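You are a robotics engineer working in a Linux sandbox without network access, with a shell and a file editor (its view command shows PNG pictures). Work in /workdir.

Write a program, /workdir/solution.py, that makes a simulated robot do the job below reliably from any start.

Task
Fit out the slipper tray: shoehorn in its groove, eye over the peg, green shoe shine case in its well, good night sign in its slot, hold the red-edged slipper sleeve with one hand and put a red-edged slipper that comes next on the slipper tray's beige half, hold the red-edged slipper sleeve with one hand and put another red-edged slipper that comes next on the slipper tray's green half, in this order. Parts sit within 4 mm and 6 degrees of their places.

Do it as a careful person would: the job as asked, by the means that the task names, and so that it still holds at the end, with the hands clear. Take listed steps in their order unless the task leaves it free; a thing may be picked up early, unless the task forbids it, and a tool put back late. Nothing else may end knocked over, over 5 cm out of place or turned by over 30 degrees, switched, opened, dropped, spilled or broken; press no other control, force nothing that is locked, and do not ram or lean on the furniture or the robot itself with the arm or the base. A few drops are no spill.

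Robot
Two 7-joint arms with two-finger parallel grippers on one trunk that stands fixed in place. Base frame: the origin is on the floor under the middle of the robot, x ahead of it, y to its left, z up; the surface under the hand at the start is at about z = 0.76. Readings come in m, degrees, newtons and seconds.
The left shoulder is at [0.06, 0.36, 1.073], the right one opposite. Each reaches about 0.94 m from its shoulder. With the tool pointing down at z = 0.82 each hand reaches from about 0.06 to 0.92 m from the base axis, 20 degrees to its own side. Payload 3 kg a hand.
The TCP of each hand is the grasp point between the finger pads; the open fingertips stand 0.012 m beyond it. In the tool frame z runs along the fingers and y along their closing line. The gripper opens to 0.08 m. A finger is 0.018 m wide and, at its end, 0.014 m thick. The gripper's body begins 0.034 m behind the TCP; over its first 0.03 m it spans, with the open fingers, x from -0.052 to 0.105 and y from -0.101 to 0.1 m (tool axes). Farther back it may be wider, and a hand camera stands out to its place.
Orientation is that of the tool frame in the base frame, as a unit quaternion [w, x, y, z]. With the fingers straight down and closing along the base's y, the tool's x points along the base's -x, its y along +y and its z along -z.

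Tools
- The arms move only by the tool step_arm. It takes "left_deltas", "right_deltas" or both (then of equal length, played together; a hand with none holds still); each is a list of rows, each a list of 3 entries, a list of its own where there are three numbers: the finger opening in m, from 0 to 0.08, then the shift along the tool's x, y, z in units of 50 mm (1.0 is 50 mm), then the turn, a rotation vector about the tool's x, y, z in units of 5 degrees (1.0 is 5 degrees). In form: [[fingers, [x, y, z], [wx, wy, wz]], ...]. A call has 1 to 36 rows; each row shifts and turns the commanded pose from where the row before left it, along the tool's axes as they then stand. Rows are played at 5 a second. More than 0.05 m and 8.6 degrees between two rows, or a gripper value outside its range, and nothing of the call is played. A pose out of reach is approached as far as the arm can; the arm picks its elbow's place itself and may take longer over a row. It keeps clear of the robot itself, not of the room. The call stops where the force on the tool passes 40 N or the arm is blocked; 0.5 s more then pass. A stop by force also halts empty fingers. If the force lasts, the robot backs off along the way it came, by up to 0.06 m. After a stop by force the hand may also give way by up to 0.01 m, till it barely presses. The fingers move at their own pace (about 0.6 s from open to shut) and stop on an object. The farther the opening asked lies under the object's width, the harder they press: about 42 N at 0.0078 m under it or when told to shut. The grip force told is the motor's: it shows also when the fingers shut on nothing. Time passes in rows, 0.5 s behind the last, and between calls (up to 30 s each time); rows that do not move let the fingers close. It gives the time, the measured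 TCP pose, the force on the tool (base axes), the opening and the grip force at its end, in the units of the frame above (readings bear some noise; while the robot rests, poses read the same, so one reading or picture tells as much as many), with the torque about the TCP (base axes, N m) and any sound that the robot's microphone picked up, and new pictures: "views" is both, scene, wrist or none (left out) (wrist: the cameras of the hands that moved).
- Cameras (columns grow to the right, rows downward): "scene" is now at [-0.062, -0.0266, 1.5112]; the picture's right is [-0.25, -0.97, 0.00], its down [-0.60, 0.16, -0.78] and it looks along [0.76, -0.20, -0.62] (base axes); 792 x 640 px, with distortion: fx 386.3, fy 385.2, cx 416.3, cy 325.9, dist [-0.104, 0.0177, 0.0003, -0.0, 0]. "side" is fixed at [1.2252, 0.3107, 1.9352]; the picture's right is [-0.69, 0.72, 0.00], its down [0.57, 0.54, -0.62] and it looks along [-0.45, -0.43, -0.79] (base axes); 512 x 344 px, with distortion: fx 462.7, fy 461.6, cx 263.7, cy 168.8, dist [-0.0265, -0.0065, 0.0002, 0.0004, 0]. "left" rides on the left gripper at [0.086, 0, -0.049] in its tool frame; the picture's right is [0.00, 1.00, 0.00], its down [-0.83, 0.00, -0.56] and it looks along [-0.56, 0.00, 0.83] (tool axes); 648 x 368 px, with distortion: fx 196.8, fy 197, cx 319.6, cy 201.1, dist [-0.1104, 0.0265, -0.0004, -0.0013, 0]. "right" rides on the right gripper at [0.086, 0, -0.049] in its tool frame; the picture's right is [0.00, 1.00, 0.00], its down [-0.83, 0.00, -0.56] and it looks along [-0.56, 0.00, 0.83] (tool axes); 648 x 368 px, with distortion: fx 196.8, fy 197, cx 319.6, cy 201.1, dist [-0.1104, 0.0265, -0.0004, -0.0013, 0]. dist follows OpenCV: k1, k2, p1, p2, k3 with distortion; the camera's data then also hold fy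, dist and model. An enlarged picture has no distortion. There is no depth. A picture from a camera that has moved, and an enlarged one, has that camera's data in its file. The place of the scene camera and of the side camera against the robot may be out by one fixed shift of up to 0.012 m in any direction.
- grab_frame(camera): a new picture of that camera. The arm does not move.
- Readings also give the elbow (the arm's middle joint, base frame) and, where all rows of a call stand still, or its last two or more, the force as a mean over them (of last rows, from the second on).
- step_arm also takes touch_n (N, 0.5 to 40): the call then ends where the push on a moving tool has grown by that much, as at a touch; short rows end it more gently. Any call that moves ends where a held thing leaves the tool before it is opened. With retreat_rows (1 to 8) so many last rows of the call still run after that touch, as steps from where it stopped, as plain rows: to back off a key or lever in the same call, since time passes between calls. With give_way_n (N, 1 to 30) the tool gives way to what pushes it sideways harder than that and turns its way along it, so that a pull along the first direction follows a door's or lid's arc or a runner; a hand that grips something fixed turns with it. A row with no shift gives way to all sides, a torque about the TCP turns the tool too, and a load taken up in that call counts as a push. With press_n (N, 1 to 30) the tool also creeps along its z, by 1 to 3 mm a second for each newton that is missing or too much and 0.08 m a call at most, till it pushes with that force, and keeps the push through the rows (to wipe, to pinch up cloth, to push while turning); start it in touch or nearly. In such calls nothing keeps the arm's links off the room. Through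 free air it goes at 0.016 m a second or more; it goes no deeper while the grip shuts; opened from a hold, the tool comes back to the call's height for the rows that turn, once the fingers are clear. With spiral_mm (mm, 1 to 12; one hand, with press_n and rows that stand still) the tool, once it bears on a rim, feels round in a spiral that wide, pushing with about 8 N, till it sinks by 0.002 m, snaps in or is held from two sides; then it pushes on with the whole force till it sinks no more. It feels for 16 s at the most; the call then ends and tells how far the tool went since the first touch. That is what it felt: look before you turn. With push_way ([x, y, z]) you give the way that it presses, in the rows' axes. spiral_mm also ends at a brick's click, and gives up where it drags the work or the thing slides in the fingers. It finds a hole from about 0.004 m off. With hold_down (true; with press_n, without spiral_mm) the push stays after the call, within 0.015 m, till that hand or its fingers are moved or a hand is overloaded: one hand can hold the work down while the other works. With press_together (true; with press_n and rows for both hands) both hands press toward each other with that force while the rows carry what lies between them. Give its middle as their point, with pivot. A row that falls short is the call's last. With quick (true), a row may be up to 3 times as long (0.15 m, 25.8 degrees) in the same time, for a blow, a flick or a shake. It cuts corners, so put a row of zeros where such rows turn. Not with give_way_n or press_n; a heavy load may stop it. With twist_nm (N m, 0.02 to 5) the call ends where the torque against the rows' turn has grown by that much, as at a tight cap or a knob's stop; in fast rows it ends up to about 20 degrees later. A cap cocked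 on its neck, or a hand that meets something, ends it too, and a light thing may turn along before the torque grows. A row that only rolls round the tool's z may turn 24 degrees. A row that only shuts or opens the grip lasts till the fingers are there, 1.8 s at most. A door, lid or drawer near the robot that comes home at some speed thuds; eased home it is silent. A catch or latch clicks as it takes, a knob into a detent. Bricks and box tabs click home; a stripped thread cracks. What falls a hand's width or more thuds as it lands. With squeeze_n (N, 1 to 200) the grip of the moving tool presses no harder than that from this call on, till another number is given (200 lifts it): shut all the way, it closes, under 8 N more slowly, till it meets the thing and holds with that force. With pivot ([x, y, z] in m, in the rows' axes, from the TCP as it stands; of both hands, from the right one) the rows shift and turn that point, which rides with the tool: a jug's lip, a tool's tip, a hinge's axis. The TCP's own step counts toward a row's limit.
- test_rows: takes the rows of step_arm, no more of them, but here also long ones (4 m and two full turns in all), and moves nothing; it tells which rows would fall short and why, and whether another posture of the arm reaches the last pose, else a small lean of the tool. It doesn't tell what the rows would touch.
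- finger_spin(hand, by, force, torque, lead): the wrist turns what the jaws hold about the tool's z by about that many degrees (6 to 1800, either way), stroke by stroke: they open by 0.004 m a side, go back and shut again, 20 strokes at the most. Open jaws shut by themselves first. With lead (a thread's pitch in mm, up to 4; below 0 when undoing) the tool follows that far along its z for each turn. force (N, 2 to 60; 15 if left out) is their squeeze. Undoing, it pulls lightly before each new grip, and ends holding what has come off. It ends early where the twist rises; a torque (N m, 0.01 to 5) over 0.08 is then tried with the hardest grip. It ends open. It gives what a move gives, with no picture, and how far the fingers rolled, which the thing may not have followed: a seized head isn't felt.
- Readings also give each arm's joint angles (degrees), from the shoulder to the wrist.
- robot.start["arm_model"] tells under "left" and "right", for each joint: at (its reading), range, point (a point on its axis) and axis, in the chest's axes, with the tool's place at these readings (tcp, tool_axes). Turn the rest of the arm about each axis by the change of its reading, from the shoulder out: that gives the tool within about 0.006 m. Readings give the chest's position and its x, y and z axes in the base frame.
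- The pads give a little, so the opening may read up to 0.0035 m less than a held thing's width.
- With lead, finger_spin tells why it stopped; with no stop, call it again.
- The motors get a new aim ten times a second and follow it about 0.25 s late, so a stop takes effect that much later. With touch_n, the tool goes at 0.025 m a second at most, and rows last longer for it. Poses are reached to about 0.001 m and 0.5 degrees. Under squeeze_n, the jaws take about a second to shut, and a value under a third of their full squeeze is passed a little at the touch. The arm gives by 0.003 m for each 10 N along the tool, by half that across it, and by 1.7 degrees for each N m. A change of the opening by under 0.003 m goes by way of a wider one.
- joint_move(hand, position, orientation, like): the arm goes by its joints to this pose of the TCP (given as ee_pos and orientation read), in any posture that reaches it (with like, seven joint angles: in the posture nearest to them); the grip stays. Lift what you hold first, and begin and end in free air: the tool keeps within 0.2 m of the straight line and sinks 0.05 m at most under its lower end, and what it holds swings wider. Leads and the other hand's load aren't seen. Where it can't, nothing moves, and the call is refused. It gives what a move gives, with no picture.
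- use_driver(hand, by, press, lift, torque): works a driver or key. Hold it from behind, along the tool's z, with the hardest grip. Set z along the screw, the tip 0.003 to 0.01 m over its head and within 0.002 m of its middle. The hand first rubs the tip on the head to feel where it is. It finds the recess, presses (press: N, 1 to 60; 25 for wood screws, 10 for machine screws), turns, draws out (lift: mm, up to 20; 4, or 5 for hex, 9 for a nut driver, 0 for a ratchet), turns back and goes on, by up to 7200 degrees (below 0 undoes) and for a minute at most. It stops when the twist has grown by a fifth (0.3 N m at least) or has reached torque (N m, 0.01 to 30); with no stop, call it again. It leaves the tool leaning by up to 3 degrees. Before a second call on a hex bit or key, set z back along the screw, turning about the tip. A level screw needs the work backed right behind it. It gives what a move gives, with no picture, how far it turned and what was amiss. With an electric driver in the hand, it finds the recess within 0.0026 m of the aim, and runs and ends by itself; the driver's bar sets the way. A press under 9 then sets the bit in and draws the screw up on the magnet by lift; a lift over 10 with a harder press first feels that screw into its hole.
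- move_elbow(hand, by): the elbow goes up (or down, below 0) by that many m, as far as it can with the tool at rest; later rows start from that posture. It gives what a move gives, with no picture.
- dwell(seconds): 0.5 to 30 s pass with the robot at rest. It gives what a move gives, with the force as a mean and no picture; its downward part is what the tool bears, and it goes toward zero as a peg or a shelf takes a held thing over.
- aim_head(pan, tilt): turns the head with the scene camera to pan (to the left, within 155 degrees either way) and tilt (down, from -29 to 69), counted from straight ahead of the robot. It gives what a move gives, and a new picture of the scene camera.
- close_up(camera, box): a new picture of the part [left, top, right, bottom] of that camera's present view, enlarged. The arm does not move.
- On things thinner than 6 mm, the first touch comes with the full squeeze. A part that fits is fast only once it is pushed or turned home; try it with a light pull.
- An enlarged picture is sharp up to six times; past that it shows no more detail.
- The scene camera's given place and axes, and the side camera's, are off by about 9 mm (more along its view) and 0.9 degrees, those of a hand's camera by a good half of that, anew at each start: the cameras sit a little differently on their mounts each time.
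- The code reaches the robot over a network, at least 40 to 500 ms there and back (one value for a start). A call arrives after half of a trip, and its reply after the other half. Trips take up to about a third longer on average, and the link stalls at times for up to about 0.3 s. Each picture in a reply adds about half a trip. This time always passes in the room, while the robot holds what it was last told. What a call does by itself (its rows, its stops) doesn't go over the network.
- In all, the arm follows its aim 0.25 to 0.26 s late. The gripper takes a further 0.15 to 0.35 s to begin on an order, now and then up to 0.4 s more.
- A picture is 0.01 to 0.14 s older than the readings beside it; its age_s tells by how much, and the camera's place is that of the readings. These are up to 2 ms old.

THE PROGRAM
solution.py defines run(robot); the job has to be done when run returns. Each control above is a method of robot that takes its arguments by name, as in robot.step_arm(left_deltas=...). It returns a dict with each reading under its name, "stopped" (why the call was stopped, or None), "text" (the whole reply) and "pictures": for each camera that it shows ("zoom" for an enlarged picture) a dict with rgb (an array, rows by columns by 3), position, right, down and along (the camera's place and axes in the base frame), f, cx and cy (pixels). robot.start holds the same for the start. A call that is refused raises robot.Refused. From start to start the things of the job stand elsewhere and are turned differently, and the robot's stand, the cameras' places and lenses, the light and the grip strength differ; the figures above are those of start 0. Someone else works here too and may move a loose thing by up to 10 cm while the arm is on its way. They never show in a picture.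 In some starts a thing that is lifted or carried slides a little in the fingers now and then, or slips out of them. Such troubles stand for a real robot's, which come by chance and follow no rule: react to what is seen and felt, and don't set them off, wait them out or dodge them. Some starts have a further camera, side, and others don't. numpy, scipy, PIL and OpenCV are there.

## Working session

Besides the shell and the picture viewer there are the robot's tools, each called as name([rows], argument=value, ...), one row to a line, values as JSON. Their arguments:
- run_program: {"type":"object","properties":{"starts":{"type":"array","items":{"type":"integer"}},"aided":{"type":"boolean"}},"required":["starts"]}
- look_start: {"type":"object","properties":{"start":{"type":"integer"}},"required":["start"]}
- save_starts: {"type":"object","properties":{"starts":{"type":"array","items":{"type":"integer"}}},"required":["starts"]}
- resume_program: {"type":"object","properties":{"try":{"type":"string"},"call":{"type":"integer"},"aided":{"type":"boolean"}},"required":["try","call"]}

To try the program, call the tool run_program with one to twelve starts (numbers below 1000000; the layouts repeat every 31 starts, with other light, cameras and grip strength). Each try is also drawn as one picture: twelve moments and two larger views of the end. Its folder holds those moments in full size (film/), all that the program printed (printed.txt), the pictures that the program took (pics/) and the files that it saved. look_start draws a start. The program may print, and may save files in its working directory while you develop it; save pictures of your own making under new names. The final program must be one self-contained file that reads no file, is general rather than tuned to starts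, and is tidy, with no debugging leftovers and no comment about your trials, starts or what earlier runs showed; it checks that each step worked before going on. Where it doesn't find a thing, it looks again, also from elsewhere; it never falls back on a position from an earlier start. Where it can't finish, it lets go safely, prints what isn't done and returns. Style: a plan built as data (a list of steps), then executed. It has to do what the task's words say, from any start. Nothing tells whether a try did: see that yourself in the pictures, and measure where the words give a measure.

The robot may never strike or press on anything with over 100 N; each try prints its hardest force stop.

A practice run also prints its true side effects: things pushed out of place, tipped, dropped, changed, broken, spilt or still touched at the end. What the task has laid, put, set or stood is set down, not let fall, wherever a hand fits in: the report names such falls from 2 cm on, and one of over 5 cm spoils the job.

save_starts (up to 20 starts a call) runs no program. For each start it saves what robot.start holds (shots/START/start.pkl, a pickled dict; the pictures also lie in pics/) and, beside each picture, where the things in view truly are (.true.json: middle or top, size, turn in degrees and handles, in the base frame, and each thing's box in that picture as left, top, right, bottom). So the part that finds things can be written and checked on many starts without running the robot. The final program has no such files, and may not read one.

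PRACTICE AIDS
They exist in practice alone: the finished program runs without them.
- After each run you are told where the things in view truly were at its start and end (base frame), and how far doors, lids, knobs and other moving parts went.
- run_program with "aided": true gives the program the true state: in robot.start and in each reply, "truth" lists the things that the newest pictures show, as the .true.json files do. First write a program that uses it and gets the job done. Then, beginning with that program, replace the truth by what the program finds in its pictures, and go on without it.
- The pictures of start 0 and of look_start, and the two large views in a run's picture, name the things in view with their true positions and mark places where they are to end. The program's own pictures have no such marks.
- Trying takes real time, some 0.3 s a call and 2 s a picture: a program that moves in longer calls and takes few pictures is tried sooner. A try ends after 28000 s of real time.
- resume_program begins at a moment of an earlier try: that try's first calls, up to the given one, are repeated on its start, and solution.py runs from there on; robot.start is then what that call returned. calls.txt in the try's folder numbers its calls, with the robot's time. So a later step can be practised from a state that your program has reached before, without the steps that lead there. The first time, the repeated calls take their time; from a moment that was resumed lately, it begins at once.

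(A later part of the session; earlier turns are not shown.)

```bash
cd /workdir && cat src/a_base.py src/b_sight.py
```

```text
"""Fit out the slipper tray: shoehorn, shoe shine case, good night sign and two slippers.

Poses are 4x4 matrices in the base frame, lengths are in metres and angles in degrees.
The right hand looks and places; the left hand holds the slipper sleeve.
"""
from dataclasses import dataclass
from itertools import product

import cv2
import numpy as np
from numpy.linalg import inv, norm
from scipy.interpolate import CubicSpline
from scipy.optimize import least_squares
from scipy.spatial.transform import Rotation


class Setback(Exception):
    """A step did not go as planned."""


# ---------------------------------------------------------------- poses

def frame(place=(0, 0, 0), yaw=0.0, tilt=0.0, roll=0.0):
    pose = np.eye(4)
    pose[:3, :3] = Rotation.from_euler("ZYX", [yaw, tilt, roll], degrees=True).as_matrix()
    pose[:3, 3] = place
    return pose


def twist(shift_and_turn):
    """The pose for a shift and a rotation vector in radians."""
    pose = np.eye(4)
    pose[:3, :3] = Rotation.from_rotvec(shift_and_turn[3:]).as_matrix()
    pose[:3, 3] = shift_and_turn[:3]
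    return pose


DOWN = np.diag([-1.0, 1.0, -1.0, 1.0])


def tool(place, yaw=0.0, tilt=0.0, roll=0.0):
    """Fingers down. At yaw 0 the camera is on the robot's side; tilt raises the camera's side."""
    return frame(place, yaw, tilt, roll) @ DOWN


def shifted(pose, x=0.0, y=0.0, z=0.0):
    return frame((x, y, z)) @ pose


def at_height(pose, z):
    return shifted(pose, z=z - pose[2, 3])


def carry(pose, points):
    return np.asarray(points, float) @ pose[:3, :3].T + pose[:3, 3]


def heading(pose):
    return np.degrees(np.arctan2(pose[1, 0], pose[0, 0]))


def turn_of(pose):
    return Rotation.from_matrix(pose[:3, :3]).as_rotvec(degrees=True)


def apart(a, b):
    """Distance and angle between two poses."""
    step = inv(a) @ b
    return norm(step[:3, 3]), norm(turn_of(step))


def tool_angles(pose):
    """Yaw, tilt and roll of a tool pose, with the yaw unwound as the wrist has to take it."""
    yaw, tilt, roll = Rotation.from_matrix((pose @ DOWN)[:3, :3]).as_euler("ZYX", degrees=True)
    return np.array([(yaw + 125) % 360 - 125, tilt, roll])


# ---------------------------------------------------------------- arms

ROW_SHIFT, ROW_TURN, CALL_ROWS = 0.047, 8.2, 36
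TIP = 0.0125
WIDE_OPEN = 0.08
SHOULDERS = {"left": (0.06, 0.36, 1.073), "right": (0.06, -0.36, 1.073)}
WRIST_BEHIND, WRIST_ASIDE, ARM_LENGTH = 0.207, 0.088, 0.719


def between(start, goal, pace=ROW_SHIFT):
    """Tool poses along the straight leg from start to goal, none farther apart than pace."""
    first = np.r_[start[:3, 3], tool_angles(start)]
    leg = np.r_[goal[:3, 3], tool_angles(goal)] - first
    count = int(max(norm(leg[:3]) / pace, (np.hypot(*leg[3:5]) + abs(leg[5])) / ROW_TURN)) + 1
    return [tool(point[:3], *point[3:]) for point in np.linspace(first, first + leg, count + 1)[1:]]


class Arm:
    """One arm and its latest readings. Rows count from its aim, which the tool follows within a millimetre."""

    def __init__(self, robot, side, readings):
        self.robot, self.side, self.readings = robot, side, readings
        self.opening = WIDE_OPEN
        self.aim = self.pose

    @property
    def pose(self):
        w, x, y, z = self.readings[self.side + "_orientation"]
        pose = frame(self.readings[self.side + "_ee_pos"])
        pose[:3, :3] = Rotation.from_quat([x, y, z, w]).as_matrix()
        return pose

    @property
    def width(self):
        return self.readings[self.side + "_grip_width"]

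    @property
    def squeeze(self):
        return self.readings[self.side + "_grip_force"]

    @property
    def holds(self):
        """Whether the shut fingers have something between them. They halt short of shut when it leaves them."""
        return self.opening == 0 and self.width > 0.0007 and not self.readings.get(self.side + "_emptied")

    def spare_reach(self, pose):
        """How much farther the arm could stretch with the tool at pose."""
        wrist = pose[:3, 3] - WRIST_BEHIND * pose[:3, 2] - SHOULDERS[self.side]
        return ARM_LENGTH - np.hypot(norm(np.cross(wrist, pose[:3, 2])) - WRIST_ASIDE, wrist @ pose[:3, 2])

    def track(self, way, pace=ROW_SHIFT):
        poses = [self.aim]
        for goal in way:
            poses += between(poses[-1], goal, pace)
        return poses

    def rows(self, track):
        steps = [inv(a) @ b for a, b in zip(track, track[1:])]
        return [[self.opening, (step[:3, 3] / 0.05).tolist(), (turn_of(step) / 5).tolist()] for step in steps]

    def still(self, count):
        return [[self.opening, [0, 0, 0], [0, 0, 0]]] * count

    def play(self, rows, **options):
        """Play rows. Gives the reason why they were stopped, or None."""
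        if self.opening:
            self.readings[self.side + "_emptied"] = False
        for first in range(0, len(rows), CALL_ROWS):
            piece = rows[first:first + CALL_ROWS]
            reply = self.robot.step_arm(**{self.side + "_deltas": piece}, **options)
            self.readings.update(reply)
            for side in SHOULDERS:
                if f"({side} hand): the held thing left" in (reply["stopped"] or ""):
                    self.readings[side + "_emptied"] = True
            for _, shift, turn in piece:
                self.aim = self.aim @ twist(np.r_[np.multiply(shift, 0.05), np.radians(turn) * 5])
            lag = inv(self.aim) @ self.pose
            lost = reply["stopped"] or "press_n" in options or norm(lag[:3, 3]) > 0.004
            self.aim = self.pose if lost else self.aim @ twist(0.3 * np.r_[lag[:3, 3], np.radians(turn_of(lag))])
            if reply["stopped"]:
                return reply["stopped"]
        return None

    def can(self, *way):
        """Whether the joints allow the way."""
        track = self.track(way)
        stride = (len(track) - 1) // (CALL_ROWS - 1) + 1
        rows = self.rows(track[:-1:stride] + track[-1:])
        return "every row is in reach" in self.robot.test_rows(**{self.side + "_deltas": rows})["text"]

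    def move(self, *way, pace=ROW_SHIFT, rest=0, **options):
        track = self.track(way, pace)
        for first in range(0, len(track) - 1, CALL_ROWS - rest):
            piece = track[first:first + CALL_ROWS - rest + 1]
            stopped = self.play(self.rows(piece) + self.still(rest), **options)
            distance, angle = apart(self.pose, piece[-1])
            if stopped or distance > 0.008 or angle > 4:
                raise Setback(f"the {self.side} arm did not arrive: {stopped or 'out of reach'}")

    def nudge(self, x=0.0, y=0.0, z=0.0, pace=ROW_SHIFT, **options):
        self.move(shifted(self.aim, x, y, z), pace=pace, **options)

    def trim(self, goal):
        """Take out the last millimetre or two to goal."""
        for _ in range(2):
            miss = (goal - self.pose)[:3, 3]
            if norm(miss) > 0.0008:
                self.nudge(*(0.8 * miss))

    def feel(self, depth, force=3.0, pace=0.002):
        """Creep down by depth. True if the tool met something on the way."""
        return bool(self.play(self.rows(self.track([shifted(self.aim, z=-depth)], pace)), touch_n=force))

    def press(self, force, *way, pace=0.008, rest=0, **options):
        """Follow way while pressing straight down."""
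        downward = (-self.pose[2, :3]).tolist()
        self.play(self.rows(self.track(way, pace)) + self.still(rest), press_n=force, push_way=downward, **options)

    def grip(self, opening, rows=1, **options):
        self.opening = opening
        self.play(self.still(rows), **options)


# ---------------------------------------------------------------- the hand camera

CAMERA_IN_TOOL = tool((0, 0, 0))
CAMERA_IN_TOOL[:3] = np.array([[0, -0.8268, -0.5625, 0.086], [1, 0, 0, 0], [0, -0.5625, 0.8268, -0.049]])
PLUMB = 34.2


def looking(point, distance, yaw=0.0, tilt=PLUMB):
    """The tool pose from which the hand camera faces point; at the tilt PLUMB it looks straight down."""
    turned = tool((0, 0, 0), yaw, tilt)
    return shifted(turned, *(np.asarray(point) - carry(turned @ CAMERA_IN_TOOL, (0, 0, distance))))


# ---------------------------------------------------------------- edges

BRIGHTER = (0.33, 0.34, 0.33)
DARKER = (-0.6, -0.2, -0.2)
PALER = (0.0, 0.2, 0.8)
LESS_RED = (-0.6, 1.0, 0.0)
GREENER = (-1.6, 1.6, 0.0)
REDDER = (1.0, -1.0, 0.0)


def edge(points, outward, along=None, contrast=BRIGHTER, stripe=0.0, hides_wall=False):
    """Edge points as rows: place, way out, way along, the side from which it shows (zero for any),
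    what the inner side has more of (in log RGB), and its half width if it is a stripe.
    With hides_wall it counts only while the wall under it is hidden."""
    along = np.cross((0, 0, 1), outward) if along is None else along
    shows_from = hides_wall * np.subtract((0, 0, 0.1), outward)
    return np.c_[np.hstack(np.broadcast_arrays(points, outward, along, shows_from)),
                 np.tile(np.r_[contrast, stripe], (len(points), 1))]


def line(start, end, outward, spacing=0.003, **kind):
    span = np.subtract(end, start)
    count = int(np.clip(norm(span) / spacing, 4, 40))
    return edge(np.linspace(start, end, count + 2)[1:-1], outward, span / norm(span), **kind)


def arc(centre, radius, start=0, end=360, count=36, **kind):
    angles = np.radians(start + (np.arange(count) + 0.5) * (end - start) / count)
    outward = np.c_[np.cos(angles), np.sin(angles), 0 * angles]
    return edge(centre + radius * outward, outward, **kind)


def rectangle(x0, x1, y0, y1, z, corner=0.0, **kind):
    sides = [line((x0 + corner, y0, z), (x1 - corner, y0, z), (0, -1, 0), **kind),
             line((x0 + corner, y1, z), (x1 - corner, y1, z), (0, 1, 0), **kind),
             line((x0, y0 + corner, z), (x0, y1 - corner, z), (-1, 0, 0), **kind),
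             line((x1, y0 + corner, z), (x1, y1 - corner, z), (1, 0, 0), **kind)]
    centres = [(x1 - corner, y1 - corner), (x0 + corner, y1 - corner), (x0 + corner, y0 + corner), (x1 - corner, y0 + corner)]
    bends = [arc((x, y, z), corner, 90 * k, 90 * k + 90, 5, **kind) for k, (x, y) in enumerate(centres) if corner]
    return np.vstack(sides + bends)


def mirrored(side):
    """A closed outline from its left side."""
    return np.vstack([side, side[::-1] * (1, -1)])


def curve(side, z, count, **kind):
    """Edge points along both sides of a smooth outline whose left side runs toward +x."""
    run = np.r_[0, np.cumsum(norm(np.diff(side, axis=0), axis=1))]
    spline, stations = CubicSpline(run, side), np.linspace(0, run[-1], 2 * count + 1)[1::2]
    outward = spline(stations, 1)[:, ::-1] * (-1, 1)
    outward /= norm(outward, axis=1, keepdims=True)
    return edge(np.c_[mirrored(spline(stations)), np.full(2 * count, z)], np.c_[mirrored(outward), np.zeros(2 * count)], **kind)


def hollow(edges):
    """The same edges round an opening."""
    return np.c_[edges[:, :3], -edges[:, 3:6], edges[:, 6:]]


def on_wall(edges):
    """The same outline as the lower edge of a band on the walls."""
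    return np.c_[edges[:, :3], np.tile((0, 0, -1), (len(edges), 1)), edges[:, 6:9], edges[:, 3:6] - (0, 0, 0.15), edges[:, 12:]]


def moved(edges, pose):
    return np.c_[carry(pose, edges[:, :3]), (edges[:, 3:12].reshape(-1, 3) @ pose[:3, :3].T).reshape(-1, 9), edges[:, 12:]]


def box(x, y, z):
    return np.array(list(product(x, y, z)), float)


def hand_boxes(opening):
    """Lowest and highest corners, in the tool's axes, of fingertips, finger shanks, body and camera."""
    inner = opening / 2
    return np.array([[(-0.0095, inner, -0.008), (0.0095, inner + 0.015, TIP)],
                     [(-0.0095, -inner - 0.015, -0.008), (0.0095, -inner, TIP)],
                     [(-0.012, inner, -0.034), (0.012, inner + 0.028, -0.008)],
                     [(-0.012, -inner - 0.028, -0.034), (0.012, -inner, -0.008)],
                     [(-0.052, -0.102, -0.13), (0.034, 0.102, -0.034)],
                     [(0.034, -0.04, -0.09), (0.106, 0.04, -0.034)]])


def gap(boxes, pose, points):
    """The least distance from the boxes, standing at pose, to the points."""
    local = carry(inv(pose), points)
    outside = np.maximum(boxes[:, None, 0] - local, local - boxes[:, None, 1])
    return (norm(np.maximum(outside, 0), axis=-1) + np.minimum(outside.max(-1), 0)).min()


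def lowest(boxes, pose):
    return min(carry(pose, box(*corners.T))[:, 2].min() for corners in boxes)


# ---------------------------------------------------------------- pictures

class View:
    """A picture of the hand camera. mount is the camera's true pose in the frame of its given one,
    offset the fixed shift of its given places against the readings of the hand, and cast its tint in log RGB."""

    def __init__(self, picture, hand, mount, offset, cast):
        self.picture, self.hand, self.mount = picture, hand, mount
        self.given = frame(picture["position"] - offset)
        axes = np.array([picture["right"], picture["down"], picture["along"]], float).T
        self.given[:3, :3] = Rotation.from_matrix(axes).as_matrix()
        blur = 0.7 if "dist" in picture else 1.1
        self.tones = np.log(cv2.GaussianBlur(picture["rgb"].astype(np.float32), (0, 0), blur) + 4) - np.float32(cast)
        self.clear = np.ones(self.tones.shape[:2], np.uint8)
        self.hide(carry(hand, box((-0.05, 0.034), (-0.102, 0.102), (-0.036, -0.032))))

    @property
    def camera(self):
        return self.given @ self.mount

    def pixels(self, points):
        local = carry(inv(self.camera), points)
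        depth = np.maximum(local[..., 2], 0.25 * norm(local, axis=-1))
        x, y = local[..., 0] / depth, local[..., 1] / depth
        k1, k2, p1, p2, _ = self.picture.get("dist", np.zeros(5))
        square = x * x + y * y
        gain = 1 + k1 * square + k2 * square ** 2
        x, y = (x * gain + 2 * p1 * x * y + p2 * (square + 2 * x * x),
                y * gain + 2 * p2 * x * y + p1 * (square + 2 * y * y))
        f = self.picture["f"]
        return np.stack([f * x + self.picture["cx"], self.picture.get("fy", f) * y + self.picture["cy"]], -1) - 0.5

    def hide(self, corners):
        """Leave out what the body with these corners covers."""
        cv2.fillConvexPoly(self.clear, cv2.convexHull(self.pixels(corners).round().astype(np.int32)), 0)

    def hide_fingers(self, opening):
        for low, high in hand_boxes(opening)[:4]:
            self.hide(carry(self.hand, box(*zip(low - 0.002, high + 0.002))))

    def sample(self, pixels):
        """Log RGB at a grid of pixels, and where that is worth anything."""
        grid = np.clip(pixels, -99, 9999).astype(np.float32)
        return (cv2.remap(self.tones, grid, None, cv2.INTER_CUBIC, borderMode=cv2.BORDER_REPLICATE),
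                cv2.remap(self.clear, grid, None, cv2.INTER_NEAREST) > 0)

    def edges(self, edges, pose, reach):
        """Look across each edge point for the real edge. Gives the points in sight, where the edge is,
        the way across it, the pixels in a metre, and whether an edge was there."""
        points, outward, along, shows_from = np.hsplit(moved(edges, pose)[:, :12], 4)
        contrast, stripe = edges[:, None, 12:15], edges[:, 15]
        middle = self.pixels(points)
        along = self.pixels(points + 1e-4 * along) - middle
        along /= norm(along, axis=1, keepdims=True) + 1e-12
        across = along[:, ::-1] * (1, -1)
        scale = ((self.pixels(points + 1e-4 * outward) - middle) * across).sum(1) / 1e-4
        across, scale = across * np.sign(scale)[:, None], abs(scale) + 1e-9
        window = np.maximum(reach * scale, 1.6)
        offsets = window[:, None] * np.linspace(-1, 1, 41)
        flank = np.maximum(stripe * 2 * scale, np.where(stripe, 1.8, 0.9))[:, None]

        def profile(shift):
            line_of_sight = middle[:, None] + across[:, None] * (offsets + shift)[..., None]
            tones, clear = zip(*(self.sample(line_of_sight + k * along[:, None]) for k in (-1.5, 0, 1.5)))
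            return (np.mean(tones, 0) * contrast).sum(-1), np.all(clear, (0, 2))

        (inside, clear_in), (centre, _), (outside, clear_out) = profile(-flank), profile(0), profile(flank)
        brightest = np.maximum(inside, outside)
        step = np.exp(inside - brightest.max(1, keepdims=True)) - np.exp(outside - brightest.max(1, keepdims=True))
        strength = np.where(stripe[:, None], centre - (inside + outside) / 2 - 0.3 * abs(inside - outside), step)
        best = (strength * (1 - 0.4 * np.linspace(-1, 1, 41) ** 2)).argmax(1)
        peak = np.clip(best, 1, 39)
        rows = np.arange(len(edges))
        before, top, after = (strength[rows, peak + k] for k in (-1, 0, 1))
        fine = np.clip(0.5 * (before - after) / np.minimum(before - 2 * top + after, -1e-9), -2, 2)
        spot = middle + across * (offsets[rows, peak] + fine * window / 20)[:, None]
        seen = clear_in & clear_out & (scale > 60) & (((self.camera[:3, 3] - points) * shows_from).sum(1) >= 0)
        return edges[seen, :3], spot[seen], across[seen], scale[seen], ((best == peak) & (top > 0.025))[seen]

    def misses(self, sighting, pose, tolerance=0.00012):
        """How far the edges of a sighting lie from those of the thing at pose, in their own uncertainties."""
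        points, spots, across, scale, found = sighting
        miss = ((self.pixels(carry(pose, points)) - spots) * across).sum(1) / np.hypot(0.25, tolerance * scale)
        return np.where(found, miss, 9.0)


def tamed(misses, limit):
    """Misses whose squares add up to a Cauchy loss, so that stray edges count for little."""
    return np.sign(misses) * limit * np.sqrt(np.log1p((misses / limit) ** 2))


FLAT = (0.02, 0.02, 0.0001, 0.001, 0.001, 0.2)
ON_TABLE = (0.01, 0.01, 0.0002, 0.0005, 0.0005, 0.05)
LEANING = (0.005, 0.005, 0.0002, 0.001, 0.05, 0.1)
FREE = (0.02, 0.02, 0.003, 0.03, 0.05, 0.2)
ASKEW = (0.02, 0.02, 0.006, 0.1, 0.1, 0.2)
BETWEEN_PADS = (0.003, 0.0001, 0.003, 0.003, 0.05, 0.003)


def fit(views, edges, pose, reaches, slack=FLAT, tolerance=0.00012, fewest=16):
    """Move pose, within slack, till the edges lie on those in the pictures.
    Gives the pose and the share of the edge points in sight that agree with it, if there are not too few."""
    change = np.zeros(6)
    for reach in reaches:
        sightings = [view.edges(edges, pose @ twist(change * slack), reach) for view in views]

        def misses(trial):
            return np.concatenate([v.misses(s, pose @ twist(trial * slack), tolerance) for v, s in zip(views, sightings)])

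        limit = max(1.2, 0.12 * reach / tolerance)
        change = least_squares(lambda c: np.r_[0.5 * tamed(misses(c), limit), c], change, max_nfev=25).x
    agree = abs(misses(change)) < 2.5
    return pose @ twist(change * slack), agree.mean() if len(agree) >= fewest else 0.0


# ---------------------------------------------------------------- finding things by colour and outline

# Middle and spread of log(green / red) and log(green / blue).
COLOURS = {"wood": (-0.24, 0.53, 0.16, 0.17), "beige": (-0.11, 0.32, 0.13, 0.12),
           "green": (0.23, 0.24, 0.22, 0.16), "pale": (-0.05, 0.06, 0.17, 0.12)}


def likeness(tones, colour):
    red, blue, red_spread, blue_spread = COLOURS[colour]
    square = (((tones[..., 1] - tones[..., 0] - red) / red_spread) ** 2
              + ((tones[..., 1] - tones[..., 2] - blue) / blue_spread) ** 2)
    return 1 / (1 + square ** 2)


def colour_cast(view, patches, pose):
    """The tint, in log RGB, that the coloured oblongs of a thing at pose have in the picture."""
    tints = []
    for colour, level, corners in patches:
        tones, clear = view.sample(view.pixels(carry(pose, box(*np.linspace(corners[0], corners[2], 20).T, (level,))))[None])
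        red, blue = COLOURS[colour][:2]
        tints.append(tones[clear] - tones[clear][:, 1:2] + (red, 0, blue))
    return np.median(np.vstack(tints), axis=0)


def distinct(peaks, distance, angle):
    """Of (score, pose) pairs that lie close together the best one only, in the order of their scores."""
    places = []
    for score, pose in sorted(peaks, key=lambda peak: -peak[0])[:60]:
        if all(np.any(np.greater(apart(pose, other), (distance, angle))) for _, other in places):
            places.append((score, pose))
    return places


def search(view, patches, floor, area, cell, turns, leave_out=()):
    """Slide coloured polygons, each at its height over the floor, across a plan of the area (x0, x1, y0, y1).
    Gives distinct places as (score, pose), the best first."""
    x, y = np.meshgrid(np.arange(*area[:2], cell), np.arange(*area[2:], cell))
    wanted = np.ones(x.shape, np.uint8)
    for corners in leave_out:
        cv2.fillConvexPoly(wanted, cv2.convexHull(((corners[:, :2] - area[::2]) / cell).round().astype(np.int32)), 0)
    plans = []
    for colour, level, _ in patches:
        tones, clear = view.sample(view.pixels(np.stack([x, y, 0 * x + floor + level], -1)))
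        plans.append(np.where(clear & (wanted > 0), likeness(tones, colour), 0.25).astype(np.float32))
    half = int(max(norm(polygon, axis=1).max() for *_, polygon in patches) / cell) + 8
    peaks = []
    for turn in turns:
        score = np.zeros(x.shape, np.float32)
        for plan, (*_, polygon) in zip(plans, patches):
            inside = np.zeros((2 * half + 1,) * 2, np.uint8)
            corners = (polygon @ frame(yaw=turn)[:2, :2].T / cell + half) * 16
            cv2.fillPoly(inside, [corners.round().astype(np.int32)], 1, shift=4)
            border = cv2.dilate(inside, np.ones((11, 11))) - cv2.dilate(inside, np.ones((3, 3)))
            score += cv2.filter2D(plan, -1, inside / inside.sum() - border / border.sum(), borderType=cv2.BORDER_REPLICATE)
        for _ in range(3):
            row, column = np.unravel_index(score.argmax(), score.shape)
            peaks.append((score[row, column] / len(patches), frame((x[row, column], y[row, column], floor), turn)))
            cv2.circle(score, (int(column), int(row)), half // 2, 0, -1)
    return distinct(peaks, 0.4 * half * cell, 30)


def scan(view, edges, pose, span, turns=(0,), cell=0.002):
    """Slide and turn the edges within span (x, y) of pose. Gives distinct poses at which they stand out, the best first."""
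    shifts = box(*(np.arange(-half, half + cell / 2, cell) for half in span), (0,)) @ pose[:3, :3].T
    peaks = []
    for turn in turns:
        turned = pose @ frame(yaw=turn)
        points, outward, _, shows_from, contrast, stripe = np.hsplit(moved(edges, turned), (3, 6, 9, 12, 15))
        inside, centre, outside = (view.sample(view.pixels(shifts[:, None] + points + side * outward))
                                   for side in (-0.0025, 0, 0.0025))
        seen = inside[1] & outside[1] & (((view.camera[:3, 3] - points) * shows_from).sum(1) >= 0)
        inside, centre, outside = ((tones * contrast).sum(-1) for tones, _ in (inside, centre, outside))
        step = np.where(stripe.T, centre - np.maximum(inside, outside), inside - outside)
        score = (seen * np.tanh(step / 0.1)).sum(1)
        for _ in range(2):
            peaks.append((score.max(), shifted(turned, *shifts[score.argmax()])))
            score[norm(shifts - shifts[score.argmax()], axis=1) < 0.008] = -np.inf
    return [pose for _, pose in distinct(peaks, 0.008, 12)]


def redness(view, points):
    tones, _ = view.sample(view.pixels(points)[None])
    return tones[0] @ REDDER


def oblong(x0, x1, y0, y1):
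    return np.array([(x0, y0), (x1, y0), (x1, y1), (x0, y1)], float)
```

```bash
cd /workdir && cat src/c_things.py && sed -n 1,250p src/d_job.py
```

```text
# ---------------------------------------------------------------- the things

@dataclass(eq=False)
class Thing:
    """Looks and bulk of a thing, in its own frame, whose origin lies on its underside.
    It stands that high over the desk, unless it has come down on one of its bases."""
    name: str
    patches: list
    turns: range
    edges: np.ndarray
    solids: list
    least_match: float
    stands_on: float = 0.0
    bases: tuple = ()
    cell: float = 0.002
    tolerance: float = 0.00012

    def points(self, pose):
        """Points all over the thing's bulk."""
        grids = [[np.linspace(a, b, int((b - a) / 0.012) + 2) for a, b in solid] for solid in self.solids]
        return carry(pose, np.vstack([box(*grid) for grid in grids]))

    @property
    def boxes(self):
        return np.array(self.solids).transpose(0, 2, 1)

    @property
    def height(self):
        return self.boxes[:, 1, 2].max()

    @property
    def top(self):
        return frame((0, 0, self.height))

    @property
    def middle(self):
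        return frame(self.boxes.mean((0, 1)))

    def corners(self, pose):
        return [carry(pose, box(*solid)) for solid in self.solids]


@dataclass(eq=False)
class Part(Thing):
    """A thing with a seat in the tray. A grip is a tool pose in the part's frame and the width that it spans;
    a spare grip only takes it to a stage on the mat, where it can be gripped anew.
    The part first meets the tray at the height entry, and leaves its seat in view when held that far aside."""
    seat: np.ndarray = None
    entry: float = 0.0
    rim: float = 0.0
    aside: float = 0.0
    grips: tuple = ()
    spare_grips: tuple = ()
    stages: tuple = ()
    two_way: bool = False
    leans: tuple = (0,)
    slack: tuple = FLAT
    near_edges: np.ndarray = None
    held_edges: np.ndarray = None


MAT, RIM, BAR, BLOCK, PEG = 0.0055, 0.009, 0.0199, 0.0169, 0.0297
STAGE, HALF_TURN = frame((-0.066, -0.07, MAT), -90), frame(yaw=180)
RINGS = np.vstack([arc((x, 0, 0.0058), 0.024, stripe=0.001) for x in (-0.066, 0.066)])
TRAY = Thing(
    "slipper tray", [("green", MAT, oblong(-0.131, 0, -0.152, 0.152)), ("beige", MAT, oblong(0, 0.131, -0.152, 0.152))],
    range(0, 360, 4),
    np.vstack([RINGS,
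               line((-0.1345, 0.152, BAR), (0.1345, 0.152, BAR), (0, -1, 0), contrast=(0, -1, 0), hides_wall=True),
               line((-0.1345, 0.2038, BAR), (0.1345, 0.2038, BAR), (0, 1, 0), contrast=(-1, 1, 0.3)),
               line((-0.1305, -0.15, 0.0057), (-0.1305, 0.15, 0.0057), (-1, 0, 0), hides_wall=True),
               line((0.1308, -0.15, 0.0057), (0.1308, 0.15, 0.0057), (1, 0, 0), hides_wall=True),
               line((-0.13, -0.1518, 0.0057), (0.13, -0.1518, 0.0057), (0, -1, 0), hides_wall=True),
               hollow(rectangle(-0.1243, -0.0613, 0.1596, 0.1963, BAR)),
               hollow(rectangle(-0.0463, 0.1223, 0.1588, 0.1972, BAR)),
               hollow(rectangle(0.1406, 0.1476, -0.036, 0.036, BLOCK))]),
    [((-0.136, 0.136), (-0.157, 0.152), (0, MAT)), ((-0.135, 0.135), (0.152, 0.204), (0, BAR)),
     ((-0.136, -0.131), (-0.157, 0.152), (0, RIM)), ((0.131, 0.136), (-0.157, 0.152), (0, RIM)),
     ((-0.136, 0.136), (-0.157, -0.152), (0, RIM))], 0.9, cell=0.004)

# The shoehorn's origin is under its eye, with the blade toward -x.
HORN_SIDE = np.array([(0.013, 0.011), (-0.07, 0.011), (-0.1, 0.0165), (-0.128, 0.017), (-0.14, 0.008)])
HORN_EDGES = np.vstack([line((-0.0697, y, 0.0155), (0.013, y, 0.0155), (0, np.sign(y), 0), hides_wall=True) for y in (-0.011, 0.011)]
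                       + [line((0.013, -0.011, 0.0155), (0.013, 0.011, 0.0155), (1, 0, 0), 0.0015, hides_wall=True),
                          hollow(arc((0, 0, 0.0155), 0.0042, count=24))])
HORN = Part(
    "shoehorn", [("wood", 0.013, mirrored(HORN_SIDE))], range(0, 360, 5), HORN_EDGES,
    [((-0.07, 0.013), (-0.011, 0.011), (0, 0.016)), ((-0.14, -0.07), (-0.0175, 0.0175), (0, 0.016))], 1.4, bases=(TRAY,),
    seat=frame((0.104, 0.1779, 0.012)), entry=PEG, rim=BAR, near_edges=HORN_EDGES, held_edges=HORN_EDGES,
    grips=[(tool((x, 0, 0.0195), 180, 25), 0.022) for x in (-0.054, -0.042)],
    spare_grips=[(tool((x, 0, 0.017 + 0.00025 * abs(roll)), yaw, 0, roll), 0.022)
                 for roll in (0, 8, -8) for x in (-0.056, -0.04) for yaw in (0, 180)], stages=[STAGE])

CASE_EMBLEM = arc((0, 0, 0.026), 0.00725, stripe=0.00045)
CASE_TOP = rectangle(-0.0296, 0.0296, -0.0163, 0.0163, 0.0238, 0.01, contrast=GREENER, hides_wall=True)
CASE_SEAM = on_wall(rectangle(-0.03, 0.03, -0.0166, 0.0166, 0.0118, 0.01, contrast=DARKER))
CASE_FOOT = on_wall(rectangle(-0.0299, 0.0299, -0.017, 0.017, 0.0001, 0.01))
CASE_SPANS = [(180, 0.034), (0, 0.034), (90, 0.06), (-90, 0.06)]
CASE = Part(
    "shoe shine case", [("green", 0.024, oblong(-0.029, 0.029, -0.016, 0.016))], range(0, 180, 6),
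    np.vstack([CASE_EMBLEM, CASE_TOP]), [((-0.03, 0.03), (-0.017, 0.017), (0, 0.026))], 0.7, bases=(TRAY,),
    seat=frame((-0.0928, 0.1779, 0.012)), entry=BAR, rim=BAR, aside=0.04, two_way=True,
    near_edges=np.vstack([CASE_EMBLEM, CASE_TOP, CASE_SEAM]), held_edges=np.vstack([CASE_EMBLEM, CASE_SEAM, CASE_FOOT]),
    grips=[(tool((0, 0, 0.0228 + 0.00012 * tilt), yaw, tilt), width) for tilt in (12, 24, 0) for yaw, width in CASE_SPANS],
    spare_grips=[(tool((0, 0, 0.024), yaw, 0, roll), width) for roll in (7, -7) for yaw, width in CASE_SPANS],
    stages=[frame((0.045, -0.07, MAT))])

# The sign's faces look along x, and the camera is on the +x side when it is gripped. It may lean in its slot.
SIGN_FACE = np.vstack([moved(arc((0, 0, 0), 0.0068, stripe=0.0004, contrast=DARKER), frame((0.0025, 0, 0.0431), tilt=90)),
                       line((-0.0023, -0.035, 0.055), (-0.0023, 0.035, 0.055), (-1, 0, 0), contrast=PALER)]
                      + [line((0.002, y, 0.014), (0.002, y, 0.053), (0, np.sign(y), 0), contrast=PALER) for y in (-0.035, 0.035)])
SIGN = Part(
    "good night sign", [("wood", 0.012, oblong(-0.018, 0.018, -0.042, 0.042)),
                        ("pale", 0.06, oblong(-0.002, 0.002, -0.034, 0.034))], range(0, 180, 4),
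    np.vstack([rectangle(-0.0025, 0.0025, -0.035, 0.035, 0.055, spacing=0.002),
               rectangle(-0.018, 0.018, -0.042, 0.042, 0.0102, hides_wall=True)]),
    [((-0.0025, 0.0025), (-0.035, 0.035), (0, 0.055))], 1.08, stands_on=0.0048, bases=(TRAY,),
    seat=frame((0.1441, 0, 0.005)), entry=BLOCK, rim=BLOCK, aside=0.012, two_way=True, leans=(0, -5, 5, -10, 10),
    slack=LEANING, near_edges=SIGN_FACE,
    held_edges=np.vstack([SIGN_FACE, line((0.0025, -0.035, 0.0004), (0.0025, 0.035, 0.0004), (0, 0, -1), 0.002, contrast=PALER)]),
    grips=[(tool((0, 0, 0.04), 180, 40), 0.07)], stages=[shifted(STAGE, y=-0.045)])

PARTS = [HORN, CASE, SIGN]
HOLDER = Thing(
    "sign holder", SIGN.patches[:1], SIGN.turns, rectangle(-0.018, 0.018, -0.042, 0.042, 0.015, hides_wall=True),
    [((-0.018, 0.018), (-0.042, 0.042), (0, 0.015))], 1.1)

# A sign that has fallen flat has its top toward -x. The hand stands it up with a quarter turn about the fingers' closing line.
STOOD_UP = frame((-0.0025, 0, 0.0275), tilt=90)
FLAT_SIGN_EDGES = np.vstack([arc((-0.0156, 0, 0.005), 0.0068, count=48, stripe=0.0004, contrast=DARKER),
                             rectangle(-0.0275, 0.0275, -0.035, 0.035, 0.005, contrast=PALER, hides_wall=True),
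                             on_wall(rectangle(-0.0275, 0.0275, -0.035, 0.035, 0.0002, contrast=PALER))])
FLAT_SIGN = Part(
    "fallen sign", [("pale", 0.012, oblong(-0.027, 0.027, -0.034, 0.034))], range(0, 360, 6), FLAT_SIGN_EDGES,
    [((-0.0275, 0.0275), (-0.035, 0.035), (0, 0.005))], 1.4, bases=(TRAY, HOLDER),
    slack=ASKEW, near_edges=FLAT_SIGN_EDGES, held_edges=FLAT_SIGN_EDGES,
    spare_grips=[(tool((-0.018, 0, 0.0155), 0, tilt), 0.07) for tilt in (-20, -16, -12)],
    stages=[STAGE @ STOOD_UP, STAGE @ HALF_TURN @ STOOD_UP])

# The middle of a slipper's red edging, from the heel to the toe.
SLIPPER_SIDE = np.array([(0, 0), (0.0048, 0.018), (0.0155, 0.0315), (0.04, 0.0402), (0.095, 0.044), (0.155, 0.0526),
                         (0.21, 0.056), (0.25, 0.0465), (0.272, 0.026), (0.2805, 0)])
HEEL_IN_SLEEVE = 0.0345

# A slipper's origin is where its heel is gripped, and x runs toward the toe.
SOLE, SLIPPER_LENGTH = 0.0065, 0.272
INSOLE_SIDE = np.array([(-0.0087, 0), (-0.0058, 0.0145), (0, 0.0239), (0.01, 0.0322), (0.02, 0.0361), (0.04, 0.0377),
                        (0.06, 0.0388), (0.085, 0.041), (0.11, 0.0443)])
HEEL = curve(INSOLE_SIDE[:7], SOLE, 18, contrast=LESS_RED)
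INSOLE = curve(INSOLE_SIDE, SOLE, 36, contrast=LESS_RED)
BEIGE_SLIPPER, GREEN_SLIPPER = SLIPPERS = [Part(
    f"slipper for the {half} half", [("pale", SOLE, mirrored(SLIPPER_SIDE) - (0.012, 0))], range(0, 360, 5), INSOLE,
    [((-0.016, 0.1), (-0.048, 0.048), (0, 0.008)), ((0.1, 0.25), (-0.06, 0.06), (0, 0.016)),
     ((0.25, 0.272), (-0.04, 0.04), (0, 0.014))], 1.2, cell=0.004,
    tolerance=0.0006, seat=frame((x, -0.134, MAT), 90)) for half, x in (("beige", 0.0655), ("green", -0.0655))]

# The sleeve's origin is at its mouth, and x runs into it. The edging that shows through tells it from other sleeves.
SLEEVE = Thing(
    "slipper sleeve", [("pale", 0.008, oblong(0, 0.322, -0.071, 0.071))], range(0, 360, 5),
    np.vstack([line((0, -0.065, 0.006), (0, 0.065, 0.006), (-1, 0, 0), 0.005, contrast=LESS_RED),
               curve(SLIPPER_SIDE + (HEEL_IN_SLEEVE, 0), 0.011, 40, contrast=REDDER, stripe=0.003)]
              + [line((0.005, y, 0.004), (0.26, y, 0.004), (0, np.sign(y), 0), 0.016, contrast=LESS_RED)
                 for y in (-0.072, 0.072)]),
    [((0, 0.322), (-0.073, 0.073), (0, 0.023))], 1.45, cell=0.004, tolerance=0.0008)
SLEEVE_END = np.vstack([line((0.322, -0.06, 0.004), (0.322, 0.06, 0.004), (1, 0, 0), 0.005, contrast=LESS_RED)]
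                       + [line((0.1, y, 0.004), (0.31, y, 0.004), (0, np.sign(y), 0), 0.01, contrast=LESS_RED)
                          for y in (-0.07, 0.07)])


# ---------------------------------------------------------------- looking and moving about

DESK = (0.36, 1.06, -0.66, 0.55)
SURVEYS = [((0.68, -0.2), 0, 22), ((0.62, -0.42), 0, 25), ((0.62, 0.05), 25, 15), ((0.6, -0.15), 90, 25),
           ((0.6, 0.15), -90, 42), ((0.85, -0.25), 0, 0)]
LEFT_REST, RIGHT_REST = tool((0.5, 0.47, 1.08)), tool((0.52, -0.36, 1.02), 90)


class Desk:
    """What the robot knows of the desk, and how it looks and moves there."""

    def __init__(self, robot):
        readings = dict(robot.start)
        self.robot = robot
        self.left, self.right = Arm(robot, "left", readings), Arm(robot, "right", readings)
        self.mount, self.offset, self.cast = np.eye(4), np.zeros(3), np.zeros(3)
        self.table = 0.76
        self.places, self.in_tray = {}, set()
        self.held, self.in_hand, self.target = None, None, None

    def view(self, picture, hand):
        view = View(picture, hand, self.mount, self.offset, self.cast)
        if not self.held:
            view.hide_fingers(self.right.width)
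        return view

    def look(self, points=None):
        """The right hand's picture, and an enlarged one round points."""
        views = [self.view(self.robot.grab_frame(camera="right")["pictures"]["right"], self.right.pose)]
        if points is not None:
            size = np.array(views[0].clear.shape[::-1])
            pixels = np.clip(views[0].pixels(points), 0, size)
            half = size * np.clip((np.ptp(pixels, axis=0) / size).max() / 2 + 0.025, 1 / 12, 0.4)
            middle = np.clip((pixels.min(0) + pixels.max(0)) / 2, half, size - half)
            frame_box = np.r_[middle - half, middle + half].astype(int).tolist()
            views.append(self.view(self.robot.close_up(camera="right", box=frame_box)["pictures"]["zoom"], self.right.pose))
        return views

    def grounded(self, thing, pose):
        """The thing's pose when it lies level on what is under its middle."""
        middle = at_height(pose @ thing.middle, self.table + 0.001)[None, :3, 3]
        tops = [solid[1, 2] for base in thing.bases if base in self.places for solid in base.boxes
                if gap(solid[None], self.places[base], middle) < 0]
        return frame((*pose[:2, 3], self.table + max(tops, default=thing.stands_on)), heading(pose))

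    def spot(self, view, thing):
        """The thing's pose if the picture shows it, else None."""
        alike = SLIPPERS + [SLEEVE] if thing in SLIPPERS else (TRAY, HORN) if thing in (CASE, SIGN) else ()
        others = [corners for other in alike if other in self.places for corners in other.corners(self.places[other])]
        best, best_match = None, thing.least_match
        for score, pose in search(view, thing.patches, self.table, DESK, thing.cell, thing.turns, others)[:6]:
            if score > 0.2:
                pose, share = fit([view], thing.edges, self.grounded(thing, pose), (0.008, 0.004, 0.002),
                                  tolerance=max(thing.tolerance, 0.0003))
                if score + share > best_match:
                    best, best_match = pose, score + share
        return best

    def remember(self, thing, pose):
        """What lies in the tray moves with it, and the holder stands under the sign till that is taken."""
        if thing is TRAY:
            pose = frame((*pose[:2, 3], self.table), heading(pose))
            for content in self.in_tray & set(self.places):
                self.places[content] = pose @ inv(self.places[TRAY]) @ self.places[content]
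        if thing is SIGN and SIGN not in self.in_tray:
            self.places[HOLDER] = frame((*pose[:2, 3], self.table), heading(pose))
        self.places[thing] = pose

    def note(self, view, *things):
        """Remember the things that the picture shows. Gives the others."""
        missing = []
        for thing in things:
            pose = self.spot(view, thing)
            if pose is None:
                missing.append(thing)
            else:
                self.in_tray.discard(thing)
                self.remember(thing, pose)
        return missing

    def survey(self, *things):
        """Look over the desk from one place after another till all the things have been seen."""
        for (x, y), yaw, tilt in SURVEYS:
            goal = self.in_reach(looking((x, y, self.table), 0.38, yaw, tilt))
            if self.left.holds and not self.right.can(*self.way(self.right.aim, goal)):
                continue
            self.travel(goal)
            view = self.look()[0]
            things = self.note(view, *things)
            if not things:
                return view
        raise Setback(f"the {things[0].name} is nowhere to be seen")

    def in_reach(self, pose, spare=0.02):
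        """The pose, drawn toward the right shoulder till the arm gets there with reach to spare."""
        for _ in range(200):
            if self.right.spare_reach(pose) >= spare:
                break
            pose = shifted(pose, *(0.003 * (SHOULDERS["right"] - pose[:3, 3])[:2]))
        return pose

    def obstacles(self, *but, over=-1.0):
        """Points all over the known things, as far as they are more than over above the desk."""
        points = [thing.points(pose) for thing, pose in self.places.items() if thing not in but]
        return np.vstack([np.zeros((1, 3))] + [some[some[:, 2] > self.table + over] for some in points])

    def way(self, start, goal):
        """Up, across and down, as low as keeps the right hand well over everything, and its load even if that slides."""
        boxes, points = hand_boxes(self.right.opening), self.obstacles(self.held, over=0.024)

        def clear(pose):
            if lowest(boxes, pose) < self.table + 0.048 or gap(boxes, pose, points) < 0.012:
                return False
            if not self.held:
                return True
            load = shifted(pose @ self.in_hand, z=-0.012)
            return lowest(self.held.boxes, load) > self.table + 0.028 and gap(self.held.boxes, load, points) > 0.012

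        for height in self.table + np.arange(0.06, 0.2, 0.005):
            ends = [at_height(pose, max(height, pose[2, 3])) for pose in (start, goal)]
            spare = min(0.015, *map(self.right.spare_reach, ends))
            if all(clear(self.in_reach(pose, spare)) for pose in between(*ends, pace=0.02)):
                break
        up = [ends[0]] if height > start[2, 3] else []
        down = [goal] if height > goal[2, 3] else []
        return up + [self.in_reach(pose, spare) for pose in between(*ends, pace=0.9 * ROW_SHIFT)] + down

    def travel(self, goal, **options):
        self.right.move(*self.way(self.right.aim, goal), **options)


# ---------------------------------------------------------------- the tray and its parts

# As (aside from the tray's middle, distance, yaw, tilt).
CALIBRATION_VIEWS = [(0, 0.24, 0, 0), (0, 0.25, 90, 10), (0, 0.22, 135, 42), (0.08, 0.2, 180, 26), (-0.08, 0.2, 180, 26)]
CLOSE_LOOKS = {TRAY: box((-0.066, 0.066), (-0.075, 0.1), (MAT,)), HOLDER: [(0, 0, 0)]}
CLOSING_IN = (0.005, 0.003, 0.0015, 0.001)
PART_SQUEEZE, REACH_SLACK = 35, 0.005
FAR_REACHES = [HORN.seat @ HORN.grips[0][0], SIGN.seat @ SIGN.grips[0][0], BEIGE_SLIPPER.seat @ tool((0, 0, TIP), roll=-1.5)]


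def set_aside(pose, distance):
    """The tool pose, shifted level and away from its camera."""
    return shifted(pose, *(-distance * pose[:2, 0] / norm(pose[:2, 0])))


def best_of(fits, enough):
    """The first of the (pose, share) fits whose share is enough, else the best."""
    best = None, -1.0
    for pose, share in fits:
        if share > enough:
            return pose, share
        best = max(best, (pose, share), key=lambda result: result[1])
    return best


class Fitter(Desk):
    """Seats the shoehorn, the case and the sign."""

    def calibrate(self):
        """Find the tray, and learn from its emblems and its mat how the hand camera really sits and how it tints."""
        self.left.move(LEFT_REST)
        views = [self.survey(TRAY)]
        tray = self.places[TRAY]
        for aside, *stand in CALIBRATION_VIEWS:
            self.travel(self.in_reach(looking(carry(tray, (-0.015, aside, 0)), *stand)), rest=1)
            views += self.look()
        sightings = {}
        for view in views:
            pose = scan(view, RINGS, tray, (0.03, 0.03))[0]
            pose, _ = fit([view], RINGS, pose, (0.009, 0.005, 0.002), (0.02, 0.02, 0.01, 0.02, 0.02, 0.1))
            sightings[view] = view.edges(RINGS, pose, 0.0015)
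        slack = np.array([0.01, 0.01, 0.01, 0.02, 0.02, 0.02, 0.05, 0.05, 0.02, 0.001, 0.001, 0.2])

        def misses(change):
            for view in views:
                view.mount = twist((change * slack)[:6])
            pose = tray @ twist((change * slack)[6:])
            return np.concatenate([view.misses(seen, pose) for view, seen in sightings.items()])

        change = least_squares(lambda c: np.r_[misses(c), c], np.zeros(12), loss="soft_l1").x
        for reach in (0.003, 0.0015):
            sightings = {view: view.edges(RINGS, tray @ twist((change * slack)[6:]), reach) for view in views}
            change = least_squares(lambda c: np.r_[tamed(misses(c), 2), c], change).x
        if np.percentile(abs(misses(change)), 90) > 2.5:
            raise Setback("the pictures of the tray do not agree")
        offset = np.median([(view.given - view.hand @ CAMERA_IN_TOOL)[:3, 3] for view in views], axis=0)
        tray = tray @ twist((change * slack)[6:])
        self.mount, self.offset, self.cast = views[0].mount, offset, colour_cast(views[0], TRAY.patches, tray)
        self.table = tray[2, 3] - offset[2]
        self.remember(TRAY, shifted(tray, *-offset))
        self.note(self.view(views[0].picture, views[0].hand), *PARTS, SLEEVE)

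    def find_things(self):
        missing = [thing for thing in PARTS + [SLEEVE] if thing not in self.places]
        if missing:
            self.survey(*missing)

    def check_tray(self, views):
        """Measure the tray anew; if it is not near where it was, find it again. True if it had stayed."""
        for view, (thing, pose) in product(views, self.places.items()):
            for corners in thing.corners(pose) if thing is not TRAY else ():
                view.hide(corners)

        def fits(known):
            yield fit(views, TRAY.edges, known, CLOSING_IN[2:], ON_TABLE)
            for guess in [known] + scan(views[0], TRAY.edges, known, (0.03, 0.03), (-3, 0, 3))[:3]:
                yield fit(views, TRAY.edges, guess, (0.004, 0.002, 0.001), ON_TABLE)

        pose, share = best_of(fits(self.places[TRAY]), 0.75)
        if share < 0.62:
            self.survey(TRAY)
        else:
            self.remember(TRAY, pose)
        return share >= 0.62

    def shortfall(self):
        """How far the tray has to come toward the robot for the hand to reach its far side."""
        for distance in np.arange(0, 0.2, 0.001):
            tray = shifted(self.places[TRAY], x=-distance)
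            if all(self.right.spare_reach(tray @ pose) > 0.009 for pose in FAR_REACHES):
                break
        return distance

    def shove(self):
        """Reckon where the drawn tray has pushed what lay in its path. Gives those parts."""
        pushed = set()
        for part in set(PARTS) & set(self.places) - self.in_tray:
            foot = HOLDER if part is SIGN else part
            while gap(TRAY.boxes, self.places[TRAY], foot.points(shifted(self.places[foot], z=0.001))) < 0:
                self.remember(part, shifted(self.places[part], x=-0.002))
                pushed.add(part)
        return pushed

    def draw_tray(self):
        """Draw the tray nearer with the fingertips on its mat, no farther than is needed."""
        arm, pushed = self.right, set()
        for force in (8, 10, 12, 12, 12, 12):
            if self.shortfall() < REACH_SLACK:
                break
            spot = self.places[TRAY] @ tool((-0.028, 0.033, MAT + TIP + 0.002), 180, 12)
            arm.opening = 0.0
            self.travel(shifted(spot, z=0.045))
            if not self.check_tray(self.look()):
                continue
            before, distance = self.places[TRAY], self.shortfall()
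            arm.move(shifted(spot, z=0.005))
            arm.feel(0.008)
```

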